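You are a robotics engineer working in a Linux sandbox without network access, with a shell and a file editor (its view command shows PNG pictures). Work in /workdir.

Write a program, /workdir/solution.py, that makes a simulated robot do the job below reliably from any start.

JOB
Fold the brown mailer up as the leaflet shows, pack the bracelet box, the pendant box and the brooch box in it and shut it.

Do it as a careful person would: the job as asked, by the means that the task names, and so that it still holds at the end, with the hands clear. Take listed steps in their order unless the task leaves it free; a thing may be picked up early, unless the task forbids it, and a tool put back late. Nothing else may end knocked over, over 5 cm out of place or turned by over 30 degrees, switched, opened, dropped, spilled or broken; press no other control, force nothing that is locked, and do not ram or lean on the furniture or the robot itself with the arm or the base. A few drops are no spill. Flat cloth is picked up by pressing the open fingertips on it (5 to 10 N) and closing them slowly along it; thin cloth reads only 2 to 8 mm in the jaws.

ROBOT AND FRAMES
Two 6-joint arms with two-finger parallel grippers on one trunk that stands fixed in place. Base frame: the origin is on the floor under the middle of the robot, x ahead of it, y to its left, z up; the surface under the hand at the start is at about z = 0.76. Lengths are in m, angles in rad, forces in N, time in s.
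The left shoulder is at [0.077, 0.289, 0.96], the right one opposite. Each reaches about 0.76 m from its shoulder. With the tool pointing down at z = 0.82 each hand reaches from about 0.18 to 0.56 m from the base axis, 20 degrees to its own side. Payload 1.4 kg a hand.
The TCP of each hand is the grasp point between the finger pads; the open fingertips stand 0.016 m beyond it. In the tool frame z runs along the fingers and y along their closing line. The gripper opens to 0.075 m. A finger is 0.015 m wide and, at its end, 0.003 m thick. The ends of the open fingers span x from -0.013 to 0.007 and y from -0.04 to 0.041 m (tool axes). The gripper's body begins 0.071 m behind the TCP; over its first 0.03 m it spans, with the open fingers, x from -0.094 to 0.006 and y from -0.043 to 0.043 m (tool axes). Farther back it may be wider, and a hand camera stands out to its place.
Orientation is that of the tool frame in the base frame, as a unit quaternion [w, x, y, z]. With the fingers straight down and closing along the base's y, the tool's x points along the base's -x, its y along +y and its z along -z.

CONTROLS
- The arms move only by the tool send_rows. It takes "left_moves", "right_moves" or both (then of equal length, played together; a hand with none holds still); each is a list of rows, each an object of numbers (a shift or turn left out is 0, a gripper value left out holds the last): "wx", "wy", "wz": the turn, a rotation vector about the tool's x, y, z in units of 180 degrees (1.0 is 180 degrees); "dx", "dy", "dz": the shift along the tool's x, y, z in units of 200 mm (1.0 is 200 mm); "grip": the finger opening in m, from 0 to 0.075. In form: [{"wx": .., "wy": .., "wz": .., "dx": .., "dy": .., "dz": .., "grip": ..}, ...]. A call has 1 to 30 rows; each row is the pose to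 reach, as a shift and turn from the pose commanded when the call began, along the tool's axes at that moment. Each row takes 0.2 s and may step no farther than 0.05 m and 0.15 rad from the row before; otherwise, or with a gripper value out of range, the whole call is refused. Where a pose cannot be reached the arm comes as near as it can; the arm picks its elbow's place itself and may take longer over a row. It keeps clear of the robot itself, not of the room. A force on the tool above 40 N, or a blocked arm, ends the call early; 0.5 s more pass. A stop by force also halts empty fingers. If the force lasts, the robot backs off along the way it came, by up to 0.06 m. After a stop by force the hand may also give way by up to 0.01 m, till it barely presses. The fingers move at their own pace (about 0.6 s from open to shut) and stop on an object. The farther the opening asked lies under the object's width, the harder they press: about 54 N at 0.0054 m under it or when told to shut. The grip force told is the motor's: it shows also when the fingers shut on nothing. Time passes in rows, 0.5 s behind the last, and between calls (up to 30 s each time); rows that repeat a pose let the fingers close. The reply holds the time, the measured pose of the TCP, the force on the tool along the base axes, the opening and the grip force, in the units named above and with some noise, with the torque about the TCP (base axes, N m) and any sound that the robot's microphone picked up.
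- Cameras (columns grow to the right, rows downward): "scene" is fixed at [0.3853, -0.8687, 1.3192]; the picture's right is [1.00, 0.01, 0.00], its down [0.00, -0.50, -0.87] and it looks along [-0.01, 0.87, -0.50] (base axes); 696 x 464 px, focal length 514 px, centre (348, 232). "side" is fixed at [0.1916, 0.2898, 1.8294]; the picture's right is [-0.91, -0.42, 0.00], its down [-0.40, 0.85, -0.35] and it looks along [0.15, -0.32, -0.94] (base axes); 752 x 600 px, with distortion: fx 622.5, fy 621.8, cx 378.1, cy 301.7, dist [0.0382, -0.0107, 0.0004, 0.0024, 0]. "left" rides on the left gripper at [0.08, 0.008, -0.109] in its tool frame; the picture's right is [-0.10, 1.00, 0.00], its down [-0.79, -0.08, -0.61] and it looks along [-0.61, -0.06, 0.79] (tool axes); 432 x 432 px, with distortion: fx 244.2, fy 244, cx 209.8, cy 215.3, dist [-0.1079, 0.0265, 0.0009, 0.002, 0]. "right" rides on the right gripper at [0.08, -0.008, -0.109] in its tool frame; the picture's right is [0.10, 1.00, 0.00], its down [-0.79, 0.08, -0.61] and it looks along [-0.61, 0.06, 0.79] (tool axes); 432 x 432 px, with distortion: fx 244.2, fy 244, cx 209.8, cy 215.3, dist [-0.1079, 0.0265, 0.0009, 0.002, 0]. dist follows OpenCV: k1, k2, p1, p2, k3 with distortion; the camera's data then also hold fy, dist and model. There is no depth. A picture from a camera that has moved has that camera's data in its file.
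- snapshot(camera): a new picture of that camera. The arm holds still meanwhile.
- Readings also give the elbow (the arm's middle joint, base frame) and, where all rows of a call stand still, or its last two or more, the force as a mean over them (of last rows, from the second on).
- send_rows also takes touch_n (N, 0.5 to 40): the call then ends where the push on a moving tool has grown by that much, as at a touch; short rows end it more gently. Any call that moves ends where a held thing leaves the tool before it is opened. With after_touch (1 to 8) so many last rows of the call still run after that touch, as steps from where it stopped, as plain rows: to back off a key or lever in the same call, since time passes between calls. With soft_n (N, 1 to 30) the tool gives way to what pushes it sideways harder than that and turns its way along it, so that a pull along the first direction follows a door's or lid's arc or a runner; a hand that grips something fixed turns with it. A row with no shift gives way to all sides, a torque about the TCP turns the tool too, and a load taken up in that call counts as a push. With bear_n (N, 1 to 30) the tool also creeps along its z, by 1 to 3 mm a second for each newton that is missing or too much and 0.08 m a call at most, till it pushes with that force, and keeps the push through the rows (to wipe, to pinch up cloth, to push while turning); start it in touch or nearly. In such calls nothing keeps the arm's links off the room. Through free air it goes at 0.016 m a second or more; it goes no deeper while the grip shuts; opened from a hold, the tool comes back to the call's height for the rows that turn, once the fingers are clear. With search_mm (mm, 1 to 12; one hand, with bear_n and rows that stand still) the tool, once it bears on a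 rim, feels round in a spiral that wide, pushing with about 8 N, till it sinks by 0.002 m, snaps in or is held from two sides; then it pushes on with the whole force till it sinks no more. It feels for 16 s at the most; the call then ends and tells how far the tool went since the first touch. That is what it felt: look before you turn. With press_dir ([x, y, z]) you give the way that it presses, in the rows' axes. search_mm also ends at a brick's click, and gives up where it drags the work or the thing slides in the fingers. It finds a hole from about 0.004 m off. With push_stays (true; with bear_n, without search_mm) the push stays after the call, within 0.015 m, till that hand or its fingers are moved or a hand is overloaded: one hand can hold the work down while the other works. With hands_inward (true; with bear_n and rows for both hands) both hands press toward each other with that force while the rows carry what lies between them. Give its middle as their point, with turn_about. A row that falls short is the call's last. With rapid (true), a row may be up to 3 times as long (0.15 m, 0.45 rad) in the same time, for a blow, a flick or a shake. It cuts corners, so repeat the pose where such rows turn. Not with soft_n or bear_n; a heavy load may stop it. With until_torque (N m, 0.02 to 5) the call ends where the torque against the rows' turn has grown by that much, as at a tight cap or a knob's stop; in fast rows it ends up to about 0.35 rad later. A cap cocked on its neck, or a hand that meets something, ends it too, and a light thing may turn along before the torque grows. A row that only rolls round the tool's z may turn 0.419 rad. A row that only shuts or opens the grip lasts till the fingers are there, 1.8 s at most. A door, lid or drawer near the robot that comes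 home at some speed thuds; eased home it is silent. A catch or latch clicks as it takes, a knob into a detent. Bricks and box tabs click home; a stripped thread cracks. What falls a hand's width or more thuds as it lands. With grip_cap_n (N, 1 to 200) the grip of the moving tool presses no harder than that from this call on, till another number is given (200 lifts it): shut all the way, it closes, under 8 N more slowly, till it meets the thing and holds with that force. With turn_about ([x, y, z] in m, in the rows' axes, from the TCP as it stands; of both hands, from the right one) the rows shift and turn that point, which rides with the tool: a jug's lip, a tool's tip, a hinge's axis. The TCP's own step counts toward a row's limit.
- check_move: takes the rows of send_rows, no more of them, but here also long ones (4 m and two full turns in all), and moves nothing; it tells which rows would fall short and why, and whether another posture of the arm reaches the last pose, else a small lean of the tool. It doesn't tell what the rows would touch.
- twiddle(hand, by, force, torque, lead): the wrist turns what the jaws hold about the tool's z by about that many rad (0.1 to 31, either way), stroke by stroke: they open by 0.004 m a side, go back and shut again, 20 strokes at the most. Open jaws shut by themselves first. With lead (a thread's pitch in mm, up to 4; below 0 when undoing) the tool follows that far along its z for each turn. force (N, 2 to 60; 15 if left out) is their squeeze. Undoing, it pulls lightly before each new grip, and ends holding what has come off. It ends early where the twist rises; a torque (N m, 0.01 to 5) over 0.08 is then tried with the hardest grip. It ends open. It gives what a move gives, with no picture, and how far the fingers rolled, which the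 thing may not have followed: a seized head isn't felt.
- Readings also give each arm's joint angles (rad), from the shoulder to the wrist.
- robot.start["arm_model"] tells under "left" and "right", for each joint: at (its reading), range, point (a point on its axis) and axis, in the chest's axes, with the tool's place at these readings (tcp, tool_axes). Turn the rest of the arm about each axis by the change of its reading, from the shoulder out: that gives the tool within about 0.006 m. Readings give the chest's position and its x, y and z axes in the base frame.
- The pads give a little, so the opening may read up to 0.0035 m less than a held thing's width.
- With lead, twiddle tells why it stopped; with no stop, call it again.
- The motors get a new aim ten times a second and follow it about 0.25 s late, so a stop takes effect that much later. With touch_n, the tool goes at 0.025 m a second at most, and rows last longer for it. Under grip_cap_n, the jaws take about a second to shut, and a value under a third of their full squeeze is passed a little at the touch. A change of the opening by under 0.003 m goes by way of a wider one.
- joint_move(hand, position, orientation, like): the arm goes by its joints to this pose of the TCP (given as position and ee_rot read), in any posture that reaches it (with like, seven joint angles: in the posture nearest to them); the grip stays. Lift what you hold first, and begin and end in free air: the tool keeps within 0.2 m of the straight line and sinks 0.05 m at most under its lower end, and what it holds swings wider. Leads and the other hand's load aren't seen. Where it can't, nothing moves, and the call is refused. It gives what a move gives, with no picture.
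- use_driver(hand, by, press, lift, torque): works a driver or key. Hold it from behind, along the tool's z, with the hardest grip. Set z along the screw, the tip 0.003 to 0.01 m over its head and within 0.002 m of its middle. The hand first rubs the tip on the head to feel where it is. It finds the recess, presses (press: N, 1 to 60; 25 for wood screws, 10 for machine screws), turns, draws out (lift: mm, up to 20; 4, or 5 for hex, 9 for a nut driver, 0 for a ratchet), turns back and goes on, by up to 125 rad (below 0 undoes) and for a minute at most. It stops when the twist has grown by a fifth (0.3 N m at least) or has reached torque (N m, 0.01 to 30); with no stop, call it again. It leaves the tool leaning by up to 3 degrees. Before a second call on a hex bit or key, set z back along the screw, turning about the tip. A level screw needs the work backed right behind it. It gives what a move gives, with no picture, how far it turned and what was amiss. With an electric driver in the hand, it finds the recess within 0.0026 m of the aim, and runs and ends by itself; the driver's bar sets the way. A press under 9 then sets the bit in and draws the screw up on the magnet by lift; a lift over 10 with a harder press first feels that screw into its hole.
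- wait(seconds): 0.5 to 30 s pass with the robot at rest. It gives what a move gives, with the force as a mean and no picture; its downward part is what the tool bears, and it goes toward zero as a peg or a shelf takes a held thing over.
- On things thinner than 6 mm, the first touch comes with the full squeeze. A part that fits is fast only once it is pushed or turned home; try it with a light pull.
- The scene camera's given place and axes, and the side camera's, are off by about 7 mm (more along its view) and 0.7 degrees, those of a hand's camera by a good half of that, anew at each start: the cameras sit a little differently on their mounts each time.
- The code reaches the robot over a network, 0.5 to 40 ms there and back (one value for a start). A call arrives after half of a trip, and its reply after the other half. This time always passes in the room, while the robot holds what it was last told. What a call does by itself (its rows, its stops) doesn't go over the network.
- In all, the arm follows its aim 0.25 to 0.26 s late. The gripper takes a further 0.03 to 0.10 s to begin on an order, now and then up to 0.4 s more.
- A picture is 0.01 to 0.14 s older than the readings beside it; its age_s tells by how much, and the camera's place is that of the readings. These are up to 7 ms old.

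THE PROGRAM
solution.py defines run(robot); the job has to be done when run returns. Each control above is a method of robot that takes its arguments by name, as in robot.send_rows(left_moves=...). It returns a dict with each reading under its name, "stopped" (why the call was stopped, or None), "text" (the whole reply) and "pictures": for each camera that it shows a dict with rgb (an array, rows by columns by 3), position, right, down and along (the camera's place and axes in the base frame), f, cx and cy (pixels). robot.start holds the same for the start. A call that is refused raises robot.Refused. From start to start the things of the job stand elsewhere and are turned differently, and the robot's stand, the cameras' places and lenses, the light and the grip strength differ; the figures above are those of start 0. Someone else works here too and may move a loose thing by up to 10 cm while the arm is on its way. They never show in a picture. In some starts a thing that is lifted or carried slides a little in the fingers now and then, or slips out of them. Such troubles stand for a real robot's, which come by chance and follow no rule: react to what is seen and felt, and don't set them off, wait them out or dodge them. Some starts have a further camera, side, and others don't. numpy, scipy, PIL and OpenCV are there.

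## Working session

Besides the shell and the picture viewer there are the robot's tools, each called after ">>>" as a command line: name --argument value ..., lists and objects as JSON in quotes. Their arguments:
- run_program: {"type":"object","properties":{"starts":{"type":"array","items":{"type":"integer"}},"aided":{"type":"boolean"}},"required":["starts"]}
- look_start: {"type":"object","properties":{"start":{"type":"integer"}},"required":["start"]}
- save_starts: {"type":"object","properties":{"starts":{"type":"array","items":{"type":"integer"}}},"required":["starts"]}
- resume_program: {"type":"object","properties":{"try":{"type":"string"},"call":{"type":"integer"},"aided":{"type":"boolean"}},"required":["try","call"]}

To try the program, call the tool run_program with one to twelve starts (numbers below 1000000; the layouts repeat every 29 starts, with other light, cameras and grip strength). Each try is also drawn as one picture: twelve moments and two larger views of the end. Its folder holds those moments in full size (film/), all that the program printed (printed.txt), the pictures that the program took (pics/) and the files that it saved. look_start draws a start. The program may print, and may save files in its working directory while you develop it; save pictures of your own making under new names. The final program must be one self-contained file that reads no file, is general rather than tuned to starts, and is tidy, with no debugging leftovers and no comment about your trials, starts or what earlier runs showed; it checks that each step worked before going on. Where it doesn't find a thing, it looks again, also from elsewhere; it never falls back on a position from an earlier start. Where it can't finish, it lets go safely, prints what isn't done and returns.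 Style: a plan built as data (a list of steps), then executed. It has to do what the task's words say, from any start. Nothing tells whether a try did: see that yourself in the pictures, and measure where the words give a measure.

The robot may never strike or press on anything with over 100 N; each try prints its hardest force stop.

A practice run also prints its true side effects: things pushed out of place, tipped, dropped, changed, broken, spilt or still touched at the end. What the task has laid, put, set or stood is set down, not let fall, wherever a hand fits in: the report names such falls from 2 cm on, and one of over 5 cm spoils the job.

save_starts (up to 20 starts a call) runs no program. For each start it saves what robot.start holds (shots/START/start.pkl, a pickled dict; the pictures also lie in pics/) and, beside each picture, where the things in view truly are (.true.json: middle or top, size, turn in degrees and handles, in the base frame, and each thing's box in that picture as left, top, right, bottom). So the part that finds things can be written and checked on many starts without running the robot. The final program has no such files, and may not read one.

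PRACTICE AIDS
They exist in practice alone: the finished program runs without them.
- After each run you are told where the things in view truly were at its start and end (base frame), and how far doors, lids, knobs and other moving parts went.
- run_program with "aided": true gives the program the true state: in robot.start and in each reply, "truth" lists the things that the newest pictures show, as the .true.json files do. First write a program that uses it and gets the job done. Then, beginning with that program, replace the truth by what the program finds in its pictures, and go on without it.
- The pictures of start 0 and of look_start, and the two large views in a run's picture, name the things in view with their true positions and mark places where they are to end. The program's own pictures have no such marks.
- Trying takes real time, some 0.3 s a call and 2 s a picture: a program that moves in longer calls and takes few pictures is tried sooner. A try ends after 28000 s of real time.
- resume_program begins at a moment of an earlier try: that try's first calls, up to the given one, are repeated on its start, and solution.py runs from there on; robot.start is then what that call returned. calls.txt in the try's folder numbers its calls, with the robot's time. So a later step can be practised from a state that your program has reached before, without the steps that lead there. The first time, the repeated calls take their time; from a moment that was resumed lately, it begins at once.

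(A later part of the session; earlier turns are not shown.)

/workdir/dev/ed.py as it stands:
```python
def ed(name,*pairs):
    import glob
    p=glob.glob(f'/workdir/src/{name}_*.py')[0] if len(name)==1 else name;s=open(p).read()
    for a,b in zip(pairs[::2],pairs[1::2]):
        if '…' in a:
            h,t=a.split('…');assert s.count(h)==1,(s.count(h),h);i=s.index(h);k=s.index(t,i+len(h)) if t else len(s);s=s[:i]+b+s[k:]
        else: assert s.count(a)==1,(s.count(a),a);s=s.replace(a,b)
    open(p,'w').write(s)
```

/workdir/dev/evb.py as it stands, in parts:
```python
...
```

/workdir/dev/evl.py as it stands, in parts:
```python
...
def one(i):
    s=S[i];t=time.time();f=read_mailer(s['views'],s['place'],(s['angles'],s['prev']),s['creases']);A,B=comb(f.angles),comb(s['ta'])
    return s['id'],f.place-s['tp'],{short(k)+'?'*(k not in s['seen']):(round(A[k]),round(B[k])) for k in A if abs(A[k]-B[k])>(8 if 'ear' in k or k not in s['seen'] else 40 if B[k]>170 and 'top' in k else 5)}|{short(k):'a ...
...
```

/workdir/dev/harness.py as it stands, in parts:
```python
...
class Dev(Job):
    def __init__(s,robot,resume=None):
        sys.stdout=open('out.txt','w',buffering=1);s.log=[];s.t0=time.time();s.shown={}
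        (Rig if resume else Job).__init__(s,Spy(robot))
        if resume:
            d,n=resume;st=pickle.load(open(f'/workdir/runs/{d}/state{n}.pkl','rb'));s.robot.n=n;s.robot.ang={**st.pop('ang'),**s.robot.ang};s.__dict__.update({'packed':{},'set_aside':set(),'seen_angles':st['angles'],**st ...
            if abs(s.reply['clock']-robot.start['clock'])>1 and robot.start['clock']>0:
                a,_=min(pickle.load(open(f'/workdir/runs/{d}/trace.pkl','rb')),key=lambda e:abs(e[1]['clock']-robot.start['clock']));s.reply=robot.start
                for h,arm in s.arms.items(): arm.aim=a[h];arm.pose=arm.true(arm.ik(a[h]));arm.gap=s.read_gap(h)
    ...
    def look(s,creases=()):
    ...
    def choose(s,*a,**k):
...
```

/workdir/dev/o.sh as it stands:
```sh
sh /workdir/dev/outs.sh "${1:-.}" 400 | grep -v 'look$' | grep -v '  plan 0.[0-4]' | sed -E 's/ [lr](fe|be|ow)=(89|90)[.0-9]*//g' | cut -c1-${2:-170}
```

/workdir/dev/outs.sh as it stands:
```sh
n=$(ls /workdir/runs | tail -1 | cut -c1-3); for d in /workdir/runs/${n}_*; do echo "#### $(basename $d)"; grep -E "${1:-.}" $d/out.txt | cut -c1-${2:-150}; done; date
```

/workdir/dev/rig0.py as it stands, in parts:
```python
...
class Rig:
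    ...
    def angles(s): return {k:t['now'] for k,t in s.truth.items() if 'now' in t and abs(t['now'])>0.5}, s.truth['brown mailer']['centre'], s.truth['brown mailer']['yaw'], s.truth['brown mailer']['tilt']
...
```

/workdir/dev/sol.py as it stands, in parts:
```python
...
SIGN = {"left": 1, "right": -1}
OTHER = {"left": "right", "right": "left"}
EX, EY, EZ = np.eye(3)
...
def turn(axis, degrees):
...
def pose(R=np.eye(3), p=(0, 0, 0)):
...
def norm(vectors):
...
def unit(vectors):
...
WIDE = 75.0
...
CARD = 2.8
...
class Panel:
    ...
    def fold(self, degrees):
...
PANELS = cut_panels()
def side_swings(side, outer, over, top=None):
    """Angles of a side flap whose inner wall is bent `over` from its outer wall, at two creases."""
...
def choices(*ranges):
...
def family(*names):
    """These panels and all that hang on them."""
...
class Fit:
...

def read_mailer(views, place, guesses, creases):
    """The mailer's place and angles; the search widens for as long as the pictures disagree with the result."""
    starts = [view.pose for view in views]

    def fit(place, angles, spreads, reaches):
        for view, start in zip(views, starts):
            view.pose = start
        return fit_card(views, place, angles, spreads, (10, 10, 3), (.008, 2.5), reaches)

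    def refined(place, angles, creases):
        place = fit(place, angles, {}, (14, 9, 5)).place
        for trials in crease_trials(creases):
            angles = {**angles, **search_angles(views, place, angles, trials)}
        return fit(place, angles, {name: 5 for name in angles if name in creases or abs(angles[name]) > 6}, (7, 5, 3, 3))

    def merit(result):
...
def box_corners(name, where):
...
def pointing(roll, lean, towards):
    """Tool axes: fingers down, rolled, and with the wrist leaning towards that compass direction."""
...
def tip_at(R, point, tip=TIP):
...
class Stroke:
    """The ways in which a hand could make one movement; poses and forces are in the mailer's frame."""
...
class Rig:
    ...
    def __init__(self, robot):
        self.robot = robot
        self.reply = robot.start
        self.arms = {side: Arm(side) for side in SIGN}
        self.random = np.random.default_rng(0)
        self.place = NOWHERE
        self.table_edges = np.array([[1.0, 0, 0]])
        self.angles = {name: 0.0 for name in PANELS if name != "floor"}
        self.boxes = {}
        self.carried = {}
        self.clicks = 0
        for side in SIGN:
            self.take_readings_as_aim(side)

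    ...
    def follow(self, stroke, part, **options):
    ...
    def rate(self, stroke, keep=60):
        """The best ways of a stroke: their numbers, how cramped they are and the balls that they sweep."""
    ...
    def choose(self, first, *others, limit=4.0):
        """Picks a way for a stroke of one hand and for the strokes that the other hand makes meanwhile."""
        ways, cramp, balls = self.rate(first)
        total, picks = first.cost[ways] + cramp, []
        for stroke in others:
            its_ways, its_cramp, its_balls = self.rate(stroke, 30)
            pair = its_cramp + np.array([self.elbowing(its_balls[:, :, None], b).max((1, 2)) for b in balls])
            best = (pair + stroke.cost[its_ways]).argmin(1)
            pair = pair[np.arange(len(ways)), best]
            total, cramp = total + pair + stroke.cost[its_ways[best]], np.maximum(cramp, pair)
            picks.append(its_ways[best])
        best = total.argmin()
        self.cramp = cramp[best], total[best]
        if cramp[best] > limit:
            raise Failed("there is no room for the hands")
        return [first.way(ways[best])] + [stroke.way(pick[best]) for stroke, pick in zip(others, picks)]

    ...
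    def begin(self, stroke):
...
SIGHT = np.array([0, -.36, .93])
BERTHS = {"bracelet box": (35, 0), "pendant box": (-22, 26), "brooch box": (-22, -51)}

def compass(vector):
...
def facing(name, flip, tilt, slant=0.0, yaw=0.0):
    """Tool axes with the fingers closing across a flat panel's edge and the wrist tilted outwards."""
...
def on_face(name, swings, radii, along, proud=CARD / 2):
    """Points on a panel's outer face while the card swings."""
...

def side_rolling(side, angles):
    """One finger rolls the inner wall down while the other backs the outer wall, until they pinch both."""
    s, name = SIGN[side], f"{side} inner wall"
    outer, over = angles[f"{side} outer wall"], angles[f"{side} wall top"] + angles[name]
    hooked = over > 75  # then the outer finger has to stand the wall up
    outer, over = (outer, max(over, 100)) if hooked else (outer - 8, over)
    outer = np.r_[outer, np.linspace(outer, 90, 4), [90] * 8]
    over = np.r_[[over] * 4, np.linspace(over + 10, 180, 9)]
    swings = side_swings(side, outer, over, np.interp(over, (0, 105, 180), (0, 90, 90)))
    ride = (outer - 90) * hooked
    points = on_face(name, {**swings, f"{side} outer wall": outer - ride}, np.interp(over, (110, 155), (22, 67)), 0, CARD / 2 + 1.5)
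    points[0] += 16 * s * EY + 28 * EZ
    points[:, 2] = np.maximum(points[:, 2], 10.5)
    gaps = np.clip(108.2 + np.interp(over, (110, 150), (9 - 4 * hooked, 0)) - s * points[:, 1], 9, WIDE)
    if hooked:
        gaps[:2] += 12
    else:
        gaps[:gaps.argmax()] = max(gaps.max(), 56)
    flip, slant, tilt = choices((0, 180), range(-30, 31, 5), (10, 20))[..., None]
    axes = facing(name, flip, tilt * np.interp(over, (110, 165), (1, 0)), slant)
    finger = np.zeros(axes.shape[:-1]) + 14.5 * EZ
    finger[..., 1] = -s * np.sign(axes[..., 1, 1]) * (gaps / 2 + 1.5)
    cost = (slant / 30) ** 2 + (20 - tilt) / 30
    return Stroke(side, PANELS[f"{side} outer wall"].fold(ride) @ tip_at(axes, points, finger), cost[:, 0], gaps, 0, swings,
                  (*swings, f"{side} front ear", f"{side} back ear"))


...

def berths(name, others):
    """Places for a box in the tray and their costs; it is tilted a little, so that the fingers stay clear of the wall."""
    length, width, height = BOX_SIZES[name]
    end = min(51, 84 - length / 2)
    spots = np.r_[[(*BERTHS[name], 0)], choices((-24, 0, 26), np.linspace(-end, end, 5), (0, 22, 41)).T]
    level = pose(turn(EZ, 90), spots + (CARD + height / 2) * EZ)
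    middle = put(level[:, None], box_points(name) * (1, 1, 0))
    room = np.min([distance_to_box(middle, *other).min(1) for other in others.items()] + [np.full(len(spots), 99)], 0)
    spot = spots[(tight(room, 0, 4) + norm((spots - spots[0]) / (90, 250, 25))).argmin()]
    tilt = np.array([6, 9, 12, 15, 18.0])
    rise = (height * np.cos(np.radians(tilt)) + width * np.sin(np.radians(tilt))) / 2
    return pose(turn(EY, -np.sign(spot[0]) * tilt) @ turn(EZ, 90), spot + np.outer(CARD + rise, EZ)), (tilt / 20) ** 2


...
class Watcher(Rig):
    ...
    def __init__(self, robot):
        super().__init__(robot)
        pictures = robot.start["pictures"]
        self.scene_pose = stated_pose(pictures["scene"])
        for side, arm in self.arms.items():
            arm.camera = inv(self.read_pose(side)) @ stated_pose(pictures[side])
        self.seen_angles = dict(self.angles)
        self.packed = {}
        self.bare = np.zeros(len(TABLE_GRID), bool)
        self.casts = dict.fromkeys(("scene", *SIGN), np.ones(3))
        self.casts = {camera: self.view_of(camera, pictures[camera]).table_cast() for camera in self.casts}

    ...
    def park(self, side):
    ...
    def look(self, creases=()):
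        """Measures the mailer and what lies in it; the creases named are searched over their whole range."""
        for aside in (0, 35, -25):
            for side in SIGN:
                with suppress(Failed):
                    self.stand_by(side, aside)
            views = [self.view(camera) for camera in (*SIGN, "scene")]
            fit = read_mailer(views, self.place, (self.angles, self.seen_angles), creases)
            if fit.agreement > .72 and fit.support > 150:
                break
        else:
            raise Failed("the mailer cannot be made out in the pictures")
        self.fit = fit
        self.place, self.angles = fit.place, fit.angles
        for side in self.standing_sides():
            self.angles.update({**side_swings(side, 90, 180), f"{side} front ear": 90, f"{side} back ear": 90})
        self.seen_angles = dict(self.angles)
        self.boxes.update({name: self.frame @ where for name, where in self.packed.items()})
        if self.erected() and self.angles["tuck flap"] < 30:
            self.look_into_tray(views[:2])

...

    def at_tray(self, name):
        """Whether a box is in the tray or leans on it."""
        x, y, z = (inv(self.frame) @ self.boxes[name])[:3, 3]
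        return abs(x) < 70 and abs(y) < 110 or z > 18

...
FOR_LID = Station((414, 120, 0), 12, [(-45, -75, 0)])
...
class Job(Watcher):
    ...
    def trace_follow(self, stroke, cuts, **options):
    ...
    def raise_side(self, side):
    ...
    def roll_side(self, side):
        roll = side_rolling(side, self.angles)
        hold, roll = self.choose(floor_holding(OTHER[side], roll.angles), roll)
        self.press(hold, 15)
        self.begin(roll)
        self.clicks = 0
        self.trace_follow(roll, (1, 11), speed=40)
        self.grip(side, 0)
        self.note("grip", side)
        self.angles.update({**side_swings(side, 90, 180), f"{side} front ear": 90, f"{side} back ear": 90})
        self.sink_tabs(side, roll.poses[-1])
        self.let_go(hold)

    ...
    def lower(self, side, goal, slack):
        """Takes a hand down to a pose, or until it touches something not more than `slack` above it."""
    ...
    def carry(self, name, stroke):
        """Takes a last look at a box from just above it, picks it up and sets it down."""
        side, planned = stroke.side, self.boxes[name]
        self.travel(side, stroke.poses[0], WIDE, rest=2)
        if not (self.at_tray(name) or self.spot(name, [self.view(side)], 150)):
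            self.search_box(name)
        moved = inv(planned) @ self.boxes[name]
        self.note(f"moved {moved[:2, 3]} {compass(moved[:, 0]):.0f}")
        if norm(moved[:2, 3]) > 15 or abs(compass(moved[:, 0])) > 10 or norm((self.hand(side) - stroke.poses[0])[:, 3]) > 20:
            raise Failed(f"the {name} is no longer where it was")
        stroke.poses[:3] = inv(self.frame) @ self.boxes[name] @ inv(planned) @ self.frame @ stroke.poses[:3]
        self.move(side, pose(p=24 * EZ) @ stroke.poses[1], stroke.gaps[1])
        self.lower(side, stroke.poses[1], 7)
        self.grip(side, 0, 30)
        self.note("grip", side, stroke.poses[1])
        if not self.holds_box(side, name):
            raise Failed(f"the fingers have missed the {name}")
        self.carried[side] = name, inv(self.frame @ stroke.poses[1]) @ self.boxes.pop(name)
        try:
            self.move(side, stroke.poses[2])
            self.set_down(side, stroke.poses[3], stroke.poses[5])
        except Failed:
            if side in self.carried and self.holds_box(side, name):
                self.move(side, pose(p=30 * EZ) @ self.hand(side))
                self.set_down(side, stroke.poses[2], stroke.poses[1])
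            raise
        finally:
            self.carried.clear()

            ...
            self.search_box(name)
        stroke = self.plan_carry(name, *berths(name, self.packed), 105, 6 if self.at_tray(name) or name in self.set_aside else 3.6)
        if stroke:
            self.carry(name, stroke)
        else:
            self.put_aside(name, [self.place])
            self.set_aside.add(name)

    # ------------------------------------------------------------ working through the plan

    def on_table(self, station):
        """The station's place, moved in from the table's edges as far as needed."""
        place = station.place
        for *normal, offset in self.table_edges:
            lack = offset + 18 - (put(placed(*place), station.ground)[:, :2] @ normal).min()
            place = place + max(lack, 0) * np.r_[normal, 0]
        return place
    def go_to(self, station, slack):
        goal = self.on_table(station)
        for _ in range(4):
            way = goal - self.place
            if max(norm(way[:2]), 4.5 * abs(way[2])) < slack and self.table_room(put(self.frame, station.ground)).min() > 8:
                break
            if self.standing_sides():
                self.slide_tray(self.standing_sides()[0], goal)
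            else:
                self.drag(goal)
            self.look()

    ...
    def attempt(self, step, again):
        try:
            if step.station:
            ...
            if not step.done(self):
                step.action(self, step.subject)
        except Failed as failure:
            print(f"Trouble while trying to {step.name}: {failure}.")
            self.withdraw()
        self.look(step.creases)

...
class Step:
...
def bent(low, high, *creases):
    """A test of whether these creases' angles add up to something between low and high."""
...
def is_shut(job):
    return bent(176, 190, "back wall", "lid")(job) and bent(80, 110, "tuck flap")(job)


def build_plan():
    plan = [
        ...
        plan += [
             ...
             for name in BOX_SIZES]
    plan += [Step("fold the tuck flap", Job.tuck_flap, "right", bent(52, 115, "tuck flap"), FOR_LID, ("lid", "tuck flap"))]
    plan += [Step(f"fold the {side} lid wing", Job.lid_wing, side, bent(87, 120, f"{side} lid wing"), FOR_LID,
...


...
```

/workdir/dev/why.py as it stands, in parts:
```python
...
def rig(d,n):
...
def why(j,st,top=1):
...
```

```bash
cd /workdir/dev; python3 - <<'E'
from ed import ed
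ed('e','''def side_rolling(side, angles):…def ear_folding''','''def side_rolling(side, angles):
    """One finger squares the wall's top and rolls the inner wall down; the other backs the outer wall until they pinch."""
    s, name, wall = SIGN[side], f"{side} inner wall", f"{side} outer wall"
    bend = angles[f"{side} wall top"] + angles[name]
    hooked = bend > 75  # then the outer finger has to stand the wall up
    start, bend, spare = (angles[wall], 105, 5) if hooked else (angles[wall] - 8, bend, 40)
    outer = np.r_[start, np.linspace(start, 90, 4), [90] * 8]
    over, radii, tilts, slack, down = np.array(
        [(bend, 22, 20, spare + more, 0) for more in (12, 12, 0, 0, 0)]
        + [((bend + 105) / 2, 22, 20, spare / 2 + 3, 0), (105, 22, 25, 6, 0), (125, 18, 34, 2, 2), (142, 16, 38, -3, 9),
           (145, 40, 25, 0, 0), (150, 67, 10, 0, 0), (165, 67, 0, 0, 0), (180, 67, 0, 0, 0)], float).T
    swings = side_swings(side, outer, over, np.interp(over, (0, 105, 150, 180), (0, 94, 98, 90)))
    ride = (outer - 90) * hooked
    points = on_face(name, {**swings, wall: outer - ride}, radii, 0, CARD / 2 + 1.5)
    points[0] += 20 * s * EY + 28 * EZ
    points[:, 2] = np.maximum(points[:, 2], 10.5)
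    gaps = np.clip((108.2 + slack - s * points[:, 1]) / np.cos(np.radians(tilts)), 9, WIDE)
    flip, slant = choices((0, 180), range(-30, 31, 5))[..., None]
    axes = facing(name, flip, tilts, slant)
    finger = np.zeros(axes.shape[:-1]) + 14.5 * EZ
    finger[..., 1] = -s * np.sign(axes[..., 1, 1]) * (gaps / 2 + 1.5)
    return Stroke(side, PANELS[wall].fold(ride) @ tip_at(axes, points, finger), (slant[:, 0] / 30) ** 2, gaps,
                  -np.outer(down, EZ), swings, (*swings, f"{side} front ear", f"{side} back ear"))


''','BERTHS = {"bracelet box": (35, 0), "pendant box": (-22, 26), "brooch box": (-22, -51)}','BERTHS = {"bracelet box": (36, 2), "pendant box": (-22, 33), "brooch box": (-22, -40)}',
'''def berths(name, others):''','''def nudging(side, name, where, way):
    """Shut fingers go down between a box and the tray's wall and push the box that way."""
    inward, corners = unit(way), box_corners(name, where)
    edge = corners[np.argsort(corners @ inward)[:4]].mean(0) * (1, 1, 0) + (corners[:, 2].min() + 8) * EZ
    start = np.clip(edge - 8 * inward, (-60, -95, 9), (60, 95, 60))
    points = np.array([start, start, edge + way - 3 * inward, start, start]) + np.outer((90, 0, 0, 20, 90), EZ)
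    flip, lean, slant = choices((0, 180), range(10, 36, 5), range(-30, 31, 10))[..., None]
    axes = turn(inward, slant) @ pointing(compass(inward) + 90 + flip, lean, compass(inward))
    return Stroke(side, tip_at(axes, points), ((lean / 40) ** 2 + (slant / 30) ** 2)[:, 0],
                  touches=(name, "floor", "front wall", "left inner wall", "right inner wall"))


def berths(name, others):''')
ed('g','self.trace_follow(roll, (1, 11), speed=40)','self.trace_follow(roll, (1, 5, 9, 11), speed=40, rest=3)',
'''    # ------------------------------------------------------------ working''','''    def jutting(self):
        """For each packed box that lies where the lid's wings or flap come down, the way to push it."""
        ways = {}
        for name, where in self.packed.items():
            for inward, limit in ((EX, 57), (EY, 82.5), (-EY, 82.5)):
                excess = -(box_corners(name, where) @ inward).min() - limit
                if excess > 0:
                    ways[name] = (excess + 6) * inward
        return ways

    def tidy(self, _):
        name, way = max(self.jutting().items(), key=lambda each: norm(each[1]))
        stroke, = self.choose(nudging("left" if way[1] >= 0 else "right", name, self.packed[name], way), limit=6)
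        self.park(OTHER[stroke.side])
        self.begin(stroke)
        self.lower(stroke.side, stroke.poses[1], 8)
        self.follow(stroke, slice(2, None), speed=30)
        self.packed[name] = pose(p=way) @ self.packed[name]

    # ------------------------------------------------------------ working''',
'''        side, planned = stroke.side, self.boxes[name]
''','''        side, planned = stroke.side, self.boxes[name]
        if side == "left":
            self.park("right")
''','''        goal = self.on_table(station)
        for _ in range(4):''','''        goal = self.on_table(station)
        for _ in range(0 if self.lid_is_down() else 4):''','''                step.action(self, step.subject)
        except Failed as failure:
''','''                step.action(self, step.subject)
            self.whim = 0
        except Failed as failure:
            self.whim += .3
''')
ed('d','''        self.clicks = 0
''','''        self.clicks = 0
        self.whim = 0  # grows with each failure, so that the next try is made in another way
''','''        ways, cramp, balls = self.rate(first)
''','''        first, *others = (replace(stroke, cost=stroke.cost + self.whim * self.random.random(len(stroke.cost)))
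                          for stroke in (first, *others))
        ways, cramp, balls = self.rate(first)
''')
ed('f','''(self.angles, self.seen_angles), creases)
''','''(self.angles, self.seen_angles), creases, self.settled())
''','''    def at_tray(self, name):''','''    def lid_is_down(self):
        return self.angles["back wall"] + self.angles["lid"] > 125

    def settled(self):
        """The creases of the tray, once work on the lid has begun and may hide them."""
        return set(self.angles) - family("lid") - {"back wall", "front wall"} if self.seen_angles["tuck flap"] > 30 else set()

    def at_tray(self, name):''','''        self.seen_angles = dict(self.angles)
        self.boxes.update''','''        if self.angles["back wall"] + self.angles["lid"] > 160:
            self.angles.update({"left lid wing": 96, "right lid wing": 96})
        self.seen_angles = dict(self.angles)
        self.boxes.update''')
ed('c','def read_mailer(views, place, guesses, creases):','def read_mailer(views, place, guesses, creases, settled):',
'''        return fit(place, angles, {name: 5 for name in angles if name in creases or abs(angles[name]) > 6}, (7, 5, 3, 3))''',
'''        loose = [name for name in angles if name not in settled and (name in creases or abs(angles[name]) > 6)]
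        return fit(place, angles, dict.fromkeys(loose, 5), (7, 5, 3, 3))''',
'''        suspects = {name…    fit(best.place''','''        suspects = {name for name in best.angles if family(name) & best.amiss} - settled
        other = refined(best.place, best.angles, suspects | set(creases))
        best = other if merit(other) > merit(best) + 20 else best
''')
ed('h','''    plan += [Step("fold the tuck flap"''','''    plan += [Step("push the boxes clear of the walls", Job.tidy, "", lambda job: not job.jutting(), FOR_LID, vital=False)]
    plan += [Step("fold the tuck flap"''','''    return bent(176, 190, "back wall", "lid")(job) and bent(80, 110, "tuck flap")(job)''','''    return on_face("lid", job.angles, PANELS["lid"].length, 0)[2] < 80''')
E
sed -i "s/s\['creases'\])/s['creases'],set(s['ta'])-family('lid')-{'back wall','front wall'} if s['prev']['tuck flap']>30 else set())/" evl.py evb.py; sed -i "s/{'packed':{},/{'whim':0,'packed':{},/" harness.py
sh mk.sh 070_start5 250 <<'E'
j.roll_side('left');j.look(tuple(side_swings('left',0,0)));j.raise_side('right');j.look(tuple(side_swings('right',0,0)));j.roll_side('right');j.look(tuple(side_swings('right',0,0)))
E
python3 mkset.py setB 070; python3 evl.py setB | grep -v "{'[a-z]*': 'amiss'}"; python3 - <<'E'
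from why import *
j=rig('070_start20',496);j.__class__=Job;print(j.jutting())
for name,way in (('brooch box',9*EY),('bracelet box',9*EY),('bracelet box',-9*EY),('pendant box',-9*EY),('pendant box',9*EX)):
    w=j.packed[name];w=pose(p=-unit(way)*((box_corners(name,w)@unit(way)).min()+(85 if way[1] else 60)))@w
    for h in SIGN: print(name[:4],way,h,end=' ');why(j,nudging(h,name,w,way))
E
```

```text
84 max err 1.0367437837968865
070s20:569 [2.7 -0.1 0.1] {'tf': (89, 97), 'llw': (106, 95), 'rlw': (114, 98)} 0.94 615
070s20:579 [2.5 -1 0.1] {'llw': (123, 95), 'rlw': (110, 97)} 0.93 626
070s20:589 [1.3 -0.5 -0.1] {'llw': (116, 95), 'rlw': (110, 96)} 0.93 717
070s20:594 [0.9 -0.2 -0.1] {'lwt': (88, 179), 'llw': (73, 95), 'rlw': (110, 96)} 0.92 754
070s20:640 [0.7 0.7 0] {'lfe': (80, 90), 'lwt': (87, 179), 'llw': (74, 95), 'rlw': (110, 97)} 0.92 800
070s20:651 [1.2 0.7 -0.1] {'lfe': (80, 90), 'lwt': (90, 179), 'llw': (74, 94), 'rlw': (110, 96)} 0.92 774
070s20:656 [1 0.8 0] {'lfe': (81, 90), 'lwt': (90, 179), 'llw': (74, 94), 'rlw': (110, 96)} 0.92 776
070s9:563 [0.6 0.2 0] {'l?': (68, 79)} 0.90 750
070s9:579 [1.4 0.1 0] {'l?': (68, 79)} 0.89 742
070s9:595 [0.6 0.5 0.1] {'l?': (69, 79)} 0.89 738
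070s9:611 [0.9 0.1 0.1] {'l?': (69, 79)} 0.89 740
070s9:632 [1.8 0.7 0] {'l?': (90, 81)} 0.90 772
070s9:650 [1.1 1.6 0] {'l?': (90, 81)} 0.90 771
070s9:668 [0.9 0.1 -0.1] {'l?': (90, 81)} 0.90 761
070s9:684 [1.9 0.8 -0.1] {'llw': (116, 95), 'rlw': (119, 96)} 0.91 717
median [0.7 -0.2 0] p90 [1.8 1.3 0.2] agree [86.7 90.3 93] time [0.7 2.5]
{'brooch box': array([0., 9., 0.])}
broo [0. 9. 0.] left cramp 0.00 cost 0.36 r-2 l22 t116 @[-23 -93 11] -> r-2 l22 t116 @[-23 -93 101] joint3 m0 0.83 body 0.0
broo [0. 9. 0.] right cramp 0.16 cost 0.59 r-3 l25 t142 @[-23 -93 11] -> r-3 l25 t142 @[-23 -93 101] joint3 m0 0.21 | rwt m1 b15 6 body 0.0
brac [0. 9. 0.] left cramp 1.21 cost 1.06 r-3 l31 t161 @[45 -93 11] -> r-3 l31 t161 @[45 -93 101] joint3 m0 1.05 | bw m1 b12 2 | l m1 b24 2 | rbe m1 b15 4 | rwt m1 b15 1 body 0.0
brac [0. 9. 0.] right cramp 1.21 cost 1.06 r-3 l31 t161 @[45 -93 11] -> r-3 l31 t161 @[45 -93 101] joint2 m0 0.35 | bw m1 b12 2 | l m1 b24 2 | rbe m1 b15 4 | rwt m1 b15 1 body 0.0
brac [-0. -9. -0.] left cramp 1.21 cost 1.06 r3 l31 t-161 @[44 93 11] -> r3 l31 t-161 @[44 93 101] joint2 m1 1.04 | bw m2 b13 3 | l m1 b25 3 | lbe m1 b14 4 | lwt m1 b14 1 body 0.0
brac [-0. -9. -0.] right cramp 6.51 cost 0.77 r180 l35 t-90 @[44 93 11] -> r180 l35 t-90 @[44 93 101] joint5 m2 -0.03 | l m3 b47 -5 | tf m0 b47 -1 body 0.0
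pend [-0. -9. -0.] left cramp 0.00 cost 0.36 r2 l22 t-116 @[-25 93 11] -> r2 l22 t-116 @[-25 93 101] joint3 m0 0.52 body 0.0
pend [-0. -9. -0.] right cramp 0.00 cost 0.84 r4 l32 t-126 @[-25 93 11] -> r4 l32 t-126 @[-25 93 101] joint2 m0 0.20 body 0.0
pend [9. 0. 0.] left cramp 0.00 cost 0.06 r-90 l10 t0 @[-60 17 11] -> r-90 l10 t0 @[-60 17 101] joint3 m0 0.30 body 0.0
pend [9. 0. 0.] right cramp 2.26 cost 1.06 r93 l31 t-71 @[-60 17 11] -> r93 l31 t-71 @[-60 17 101] joint2 m0 0.34 | rfe m1 b47 3 | row m2 b47 -1 | rwt m2 b47 -1 | riw m2 b47 4 body 0.0
```

>>> resume_program --try "070_start5" --call 250 --aided true

```text
start 5: the program ran to its end; ended at 657 s after 87 calls; force stops 0; side effects: none; picture: runs/072_start5/film.png
truly, at the start (base frame, m): brown mailer middle [0.383, 0.129, 0.761], turned -98.0 degrees; bracelet box middle [0.332, -0.202, 0.769], turned 156.0 degrees; brown mailer inside top [0.387, 0.128, 0.763], turned -98.0 degrees; pendant box middle [0.534, -0.173, 0.769], turned -10.0 degrees; brooch box middle [0.64, -0.115, 0.769], turned -15.0 degrees; brown mailer right front ear middle [0.264, 0.009, 0.761], turned to -0.0 degrees (shut 90.0, open 0.0); brown mailer front wall middle [0.282, 0.143, 0.761], turned to 0.0 degrees (shut 90.0, open 0.0); brown mailer right outer wall middle [0.363, -0.014, 0.761], turned to 0.0 degrees (shut 90.0, open 0.0); brown mailer right wall top middle [0.357, -0.052, 0.761], turned to 0.0 degrees (shut 90.0, open 0.0); brown mailer right inner wall middle [0.352, -0.09, 0.761], turned to 0.0 degrees (shut 90.0, open 0.0); brown mailer left front ear middle [0.302, 0.277, 0.761], turned to -0.0 degrees (shut 90.0, open 0.0); brown mailer right back ear middle [0.464, -0.019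, 0.761], turned to 0.0 degrees (shut 90.0, open 0.0); brown mailer back wall middle [0.484, 0.115, 0.761], turned to -0.0 degrees (shut 90.0, open 0.0); brown mailer left outer wall middle [0.403, 0.272, 0.761], turned to 0.0 degrees (shut 90.0, open 0.0); brown mailer left wall top middle [0.408, 0.31, 0.761], turned to 0.0 degrees (shut 90.0, open 0.0); brown mailer left back ear middle [0.501, 0.249, 0.761], turned to 0.0 degrees (shut 90.0, open 0.0)
truly, at the end (base frame, m): brown mailer middle [0.42, 0.146, 0.761], turned -94.0 degrees; bracelet box middle [0.332, -0.202, 0.769], turned 156.0 degrees; brown mailer inside top [0.424, 0.145, 0.763], turned -94.0 degrees; pendant box middle [0.534, -0.173, 0.769], turned -10.0 degrees; brooch box middle [0.64, -0.115, 0.769], turned -15.0 degrees; brown mailer right lid wing middle [0.499, 0.016, 0.896], turned to 0.1 degrees (shut 90.0, open 0.0); brown mailer left inner wall middle [0.429, 0.27, 0.84], turned to 75.9 degrees (shut 90.0, open 0.0); brown mailer right wall top middle [0.412, 0.041, 0.832], turned to 91.3 degrees (shut 90.0, open 0.0); brown mailer left lid wing middle [0.513, 0.262, 0.897], turned to 10.5 degrees (shut 90.0, open 0.0); brown mailer left wall top middle [0.431, 0.3, 0.819], turned to 24.9 degrees (shut 90.0, open 0.0); brown mailer right front ear middle [0.375, 0.044, 0.796], turned to 89.6 degrees (shut 90.0, open 0.0); brown mailer left front ear middle [0.391, 0.253, 0.796], turned to 89.3 degrees (shut 90.0, open 0.0); brown mailer right outer wall middle [0.412, 0.037, 0.797], turned to 89.6 degrees (shut 90.0, open 0.0); brown mailer right inner wall middle [0.412, 0.045, 0.797], turned to 88.1 degrees (shut 90.0, open 0.0); brown mailer tuck flap middle [0.535, 0.137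, 0.988], turned to 0.3 degrees (shut 90.0, open 0.0); brown mailer right back ear middle [0.45, 0.038, 0.797], turned to 89.6 degrees (shut 90.0, open 0.0)
truly, parts that move: brown mailer right front ear turns from 90 (shut) to 0 (open) degrees: -0 at the start, -0 to 90.1 on the way, 89.6 at the end; brown mailer front wall turns from 90 (shut) to 0 (open) degrees: 0 at the start, 0 to 89.6 on the way, 89.4 at the end; brown mailer right outer wall turns from 90 (shut) to 0 (open) degrees: 0 at the start, 0 to 90.3 on the way, 89.6 at the end; brown mailer right wall top turns from 90 (shut) to 0 (open) degrees: 0 at the start, 0 to 100 on the way, 91.3 at the end; brown mailer right inner wall turns from 90 (shut) to 0 (open) degrees: 0 at the start, -1.4 to 110.2 on the way, 88.1 at the end; brown mailer left front ear turns from 90 (shut) to 0 (open) degrees: -0 at the start, -0 to 90.1 on the way, 89.3 at the end; brown mailer right back ear turns from 90 (shut) to 0 (open) degrees: 0 at the start, 0 to 92 on the way, 89.6 at the end; brown mailer back wall turns from 90 (shut) to 0 (open) degrees: -0 at the start, -0 to 91.6 on the way, 86.9 at the end
```

```bash
cd /workdir; sh dev/o.sh | sed -E 's/ (off)\[[^]]*\]//g; s/ [lr](fe|be)=[-.0-9]*//g; s/ (bw|fw|l)=[-.0-9]*//g; s/stopped.*\] //; s/ +TEXT//'
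```

```text
#### 072_start5
  plan 1.39 1.68 r r-45 l15 t180 @[  0 -30   3] | l r9 l62 t107 @[ -3 141  48]
258 m5 l tip[-3 101 61] F[0 -5 -4] lag[-0.5 3.9 0.3] low=78.7 lwt=32.9 liw=87.1 llw=5.9
259 m9 l tip[-3 102 55] F[ 2 -9 -24] gap 25.2 lag[-0.9 4.4 3.3] low=85.6 lwt=-15.2 liw=138.0 llw=4.5
260 m11 l tip[-5 89 9] F[0 -2 0] lag[-2 0.6 -0.1] low=88.9 lwt=30.0 liw=121.6 llw=12.7
261 mNone l tip[-4 104 7] F[0 0 0] lag[-1.8 -0.8 -1.3] lwt=57.4 llw=10.6
262 grip l tip[-4 105 7] F[-1 2 0] gap 8.4 lwt=58.4
266 slid l tip[-4 104 15] F[ 1 0 -24] gap 8.4 liw=120.7
271 slid l tip[-3 105 11] F[0 2 -8] gap 9.2 lwt=60.3 liw=119.4
275 seat l tip[-4 103 71] F[0 0 -21] low=50.2 lwt=30.0 liw=89.4
SEEN [1 -2 0] 0.88 lwt 68/25 liw 33/76 llw 3/11 ?lwt
== 283 t550 [430 146 -5] lwt=68 liw=33
297 nick -0.7 lwt=25.1 liw=76.1
299 pry r tip[ -6 -219 68] F[-1 1 0] lag[-0.4 4.1 2.9] row=14.9 rwt=7.8 riw=7.0
301 top r tip[-7 -56 82] F[0 1 -3] lag[-0.8 0.1 2.2] rwt=90.9 riw=8.8
SEEN [1 -1 0] 0.86 lwt 66/25 liw 35/76 llw 3/10 ?lwt
== 309 t601 [430 146 -4] row=36 rwt=41
  plan 1.38 1.79 l r-90 l28 t100 @[ 0 30  4] | r r-3 l25 t-128 @[  -3 -190   56]
317 m5 r tip[ -4 -125 83] F[1 2 0] lag[-1.2 -4.3 -1.4] row=80.2 rwt=58.7 riw=1.5
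318 m9 r tip[ -3 -101 49] F[ 3 4 -18] gap 22.5 lag[-0.5 -3.7 -2.8] rwt=100.0 riw=42.6
319 m11 r tip[-2 -87 11] F[0 1 -2] lag[0.3 0.7 2] rwt=98.5 riw=51.0
320 mNone r tip[ -2 -103 11] F[-1 0 -6] lag[0.5 1.8 2.3] rwt=69.4 riw=109.2 lwt=24.0
321 grip r tip[ -2 -104 11] F[-1 -1 -5] gap 8.5 riw=110.2
 325 heard: click, click
325 slid r tip[ -3 -106 9] F[0 0 -7] gap 9.3 rwt=81.9 riw=98.5
329 seat r tip[ -3 -104 69] F[ 0 0 -23] rwt=92.3 riw=88.0
SEEN [1 -1 0] 0.85 lwt 68/25 liw 33/76 llw 3/10 rwt 69/91 riw 31/88 ?lwt
== 337 t657 [430 145 -4] rwt=69 riw=31
end clock 657 real 353 cpu 16
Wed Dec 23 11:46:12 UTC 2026
```

```bash
cd /workdir; wc -l src/*.py; cat dev/flow.py; cat dev/build.sh; cat dev/mk.sh
```

```text
   212 src/a_geom.py
    92 src/b_card.py
   488 src/c_vision.py
   362 src/d_motion.py
   275 src/e_strokes.py
   199 src/f_look.py
   498 src/g_job.py
    80 src/h_plan.py
  2206 total
import sys; sys.path.insert(0,'/workdir/dev')
from harness import *
def run(robot):
    j=Dev(robot)
    def f():
        j.ready();j.save();j.execute(build_plan())
    j.do(f)
cat /workdir/src/[a-z]_*.py > /workdir/dev/sol.py
# usage: mk.sh rundir state <<body
{ echo "import sys; sys.path.insert(0,'/workdir/dev')
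from harness import *
def run(robot):
    j=Dev(robot,('$1',$2))
    def f():"; sed 's/^/        /'; echo "    j.do(f)"; } > /workdir/solution.py; sh /workdir/dev/build.sh
```

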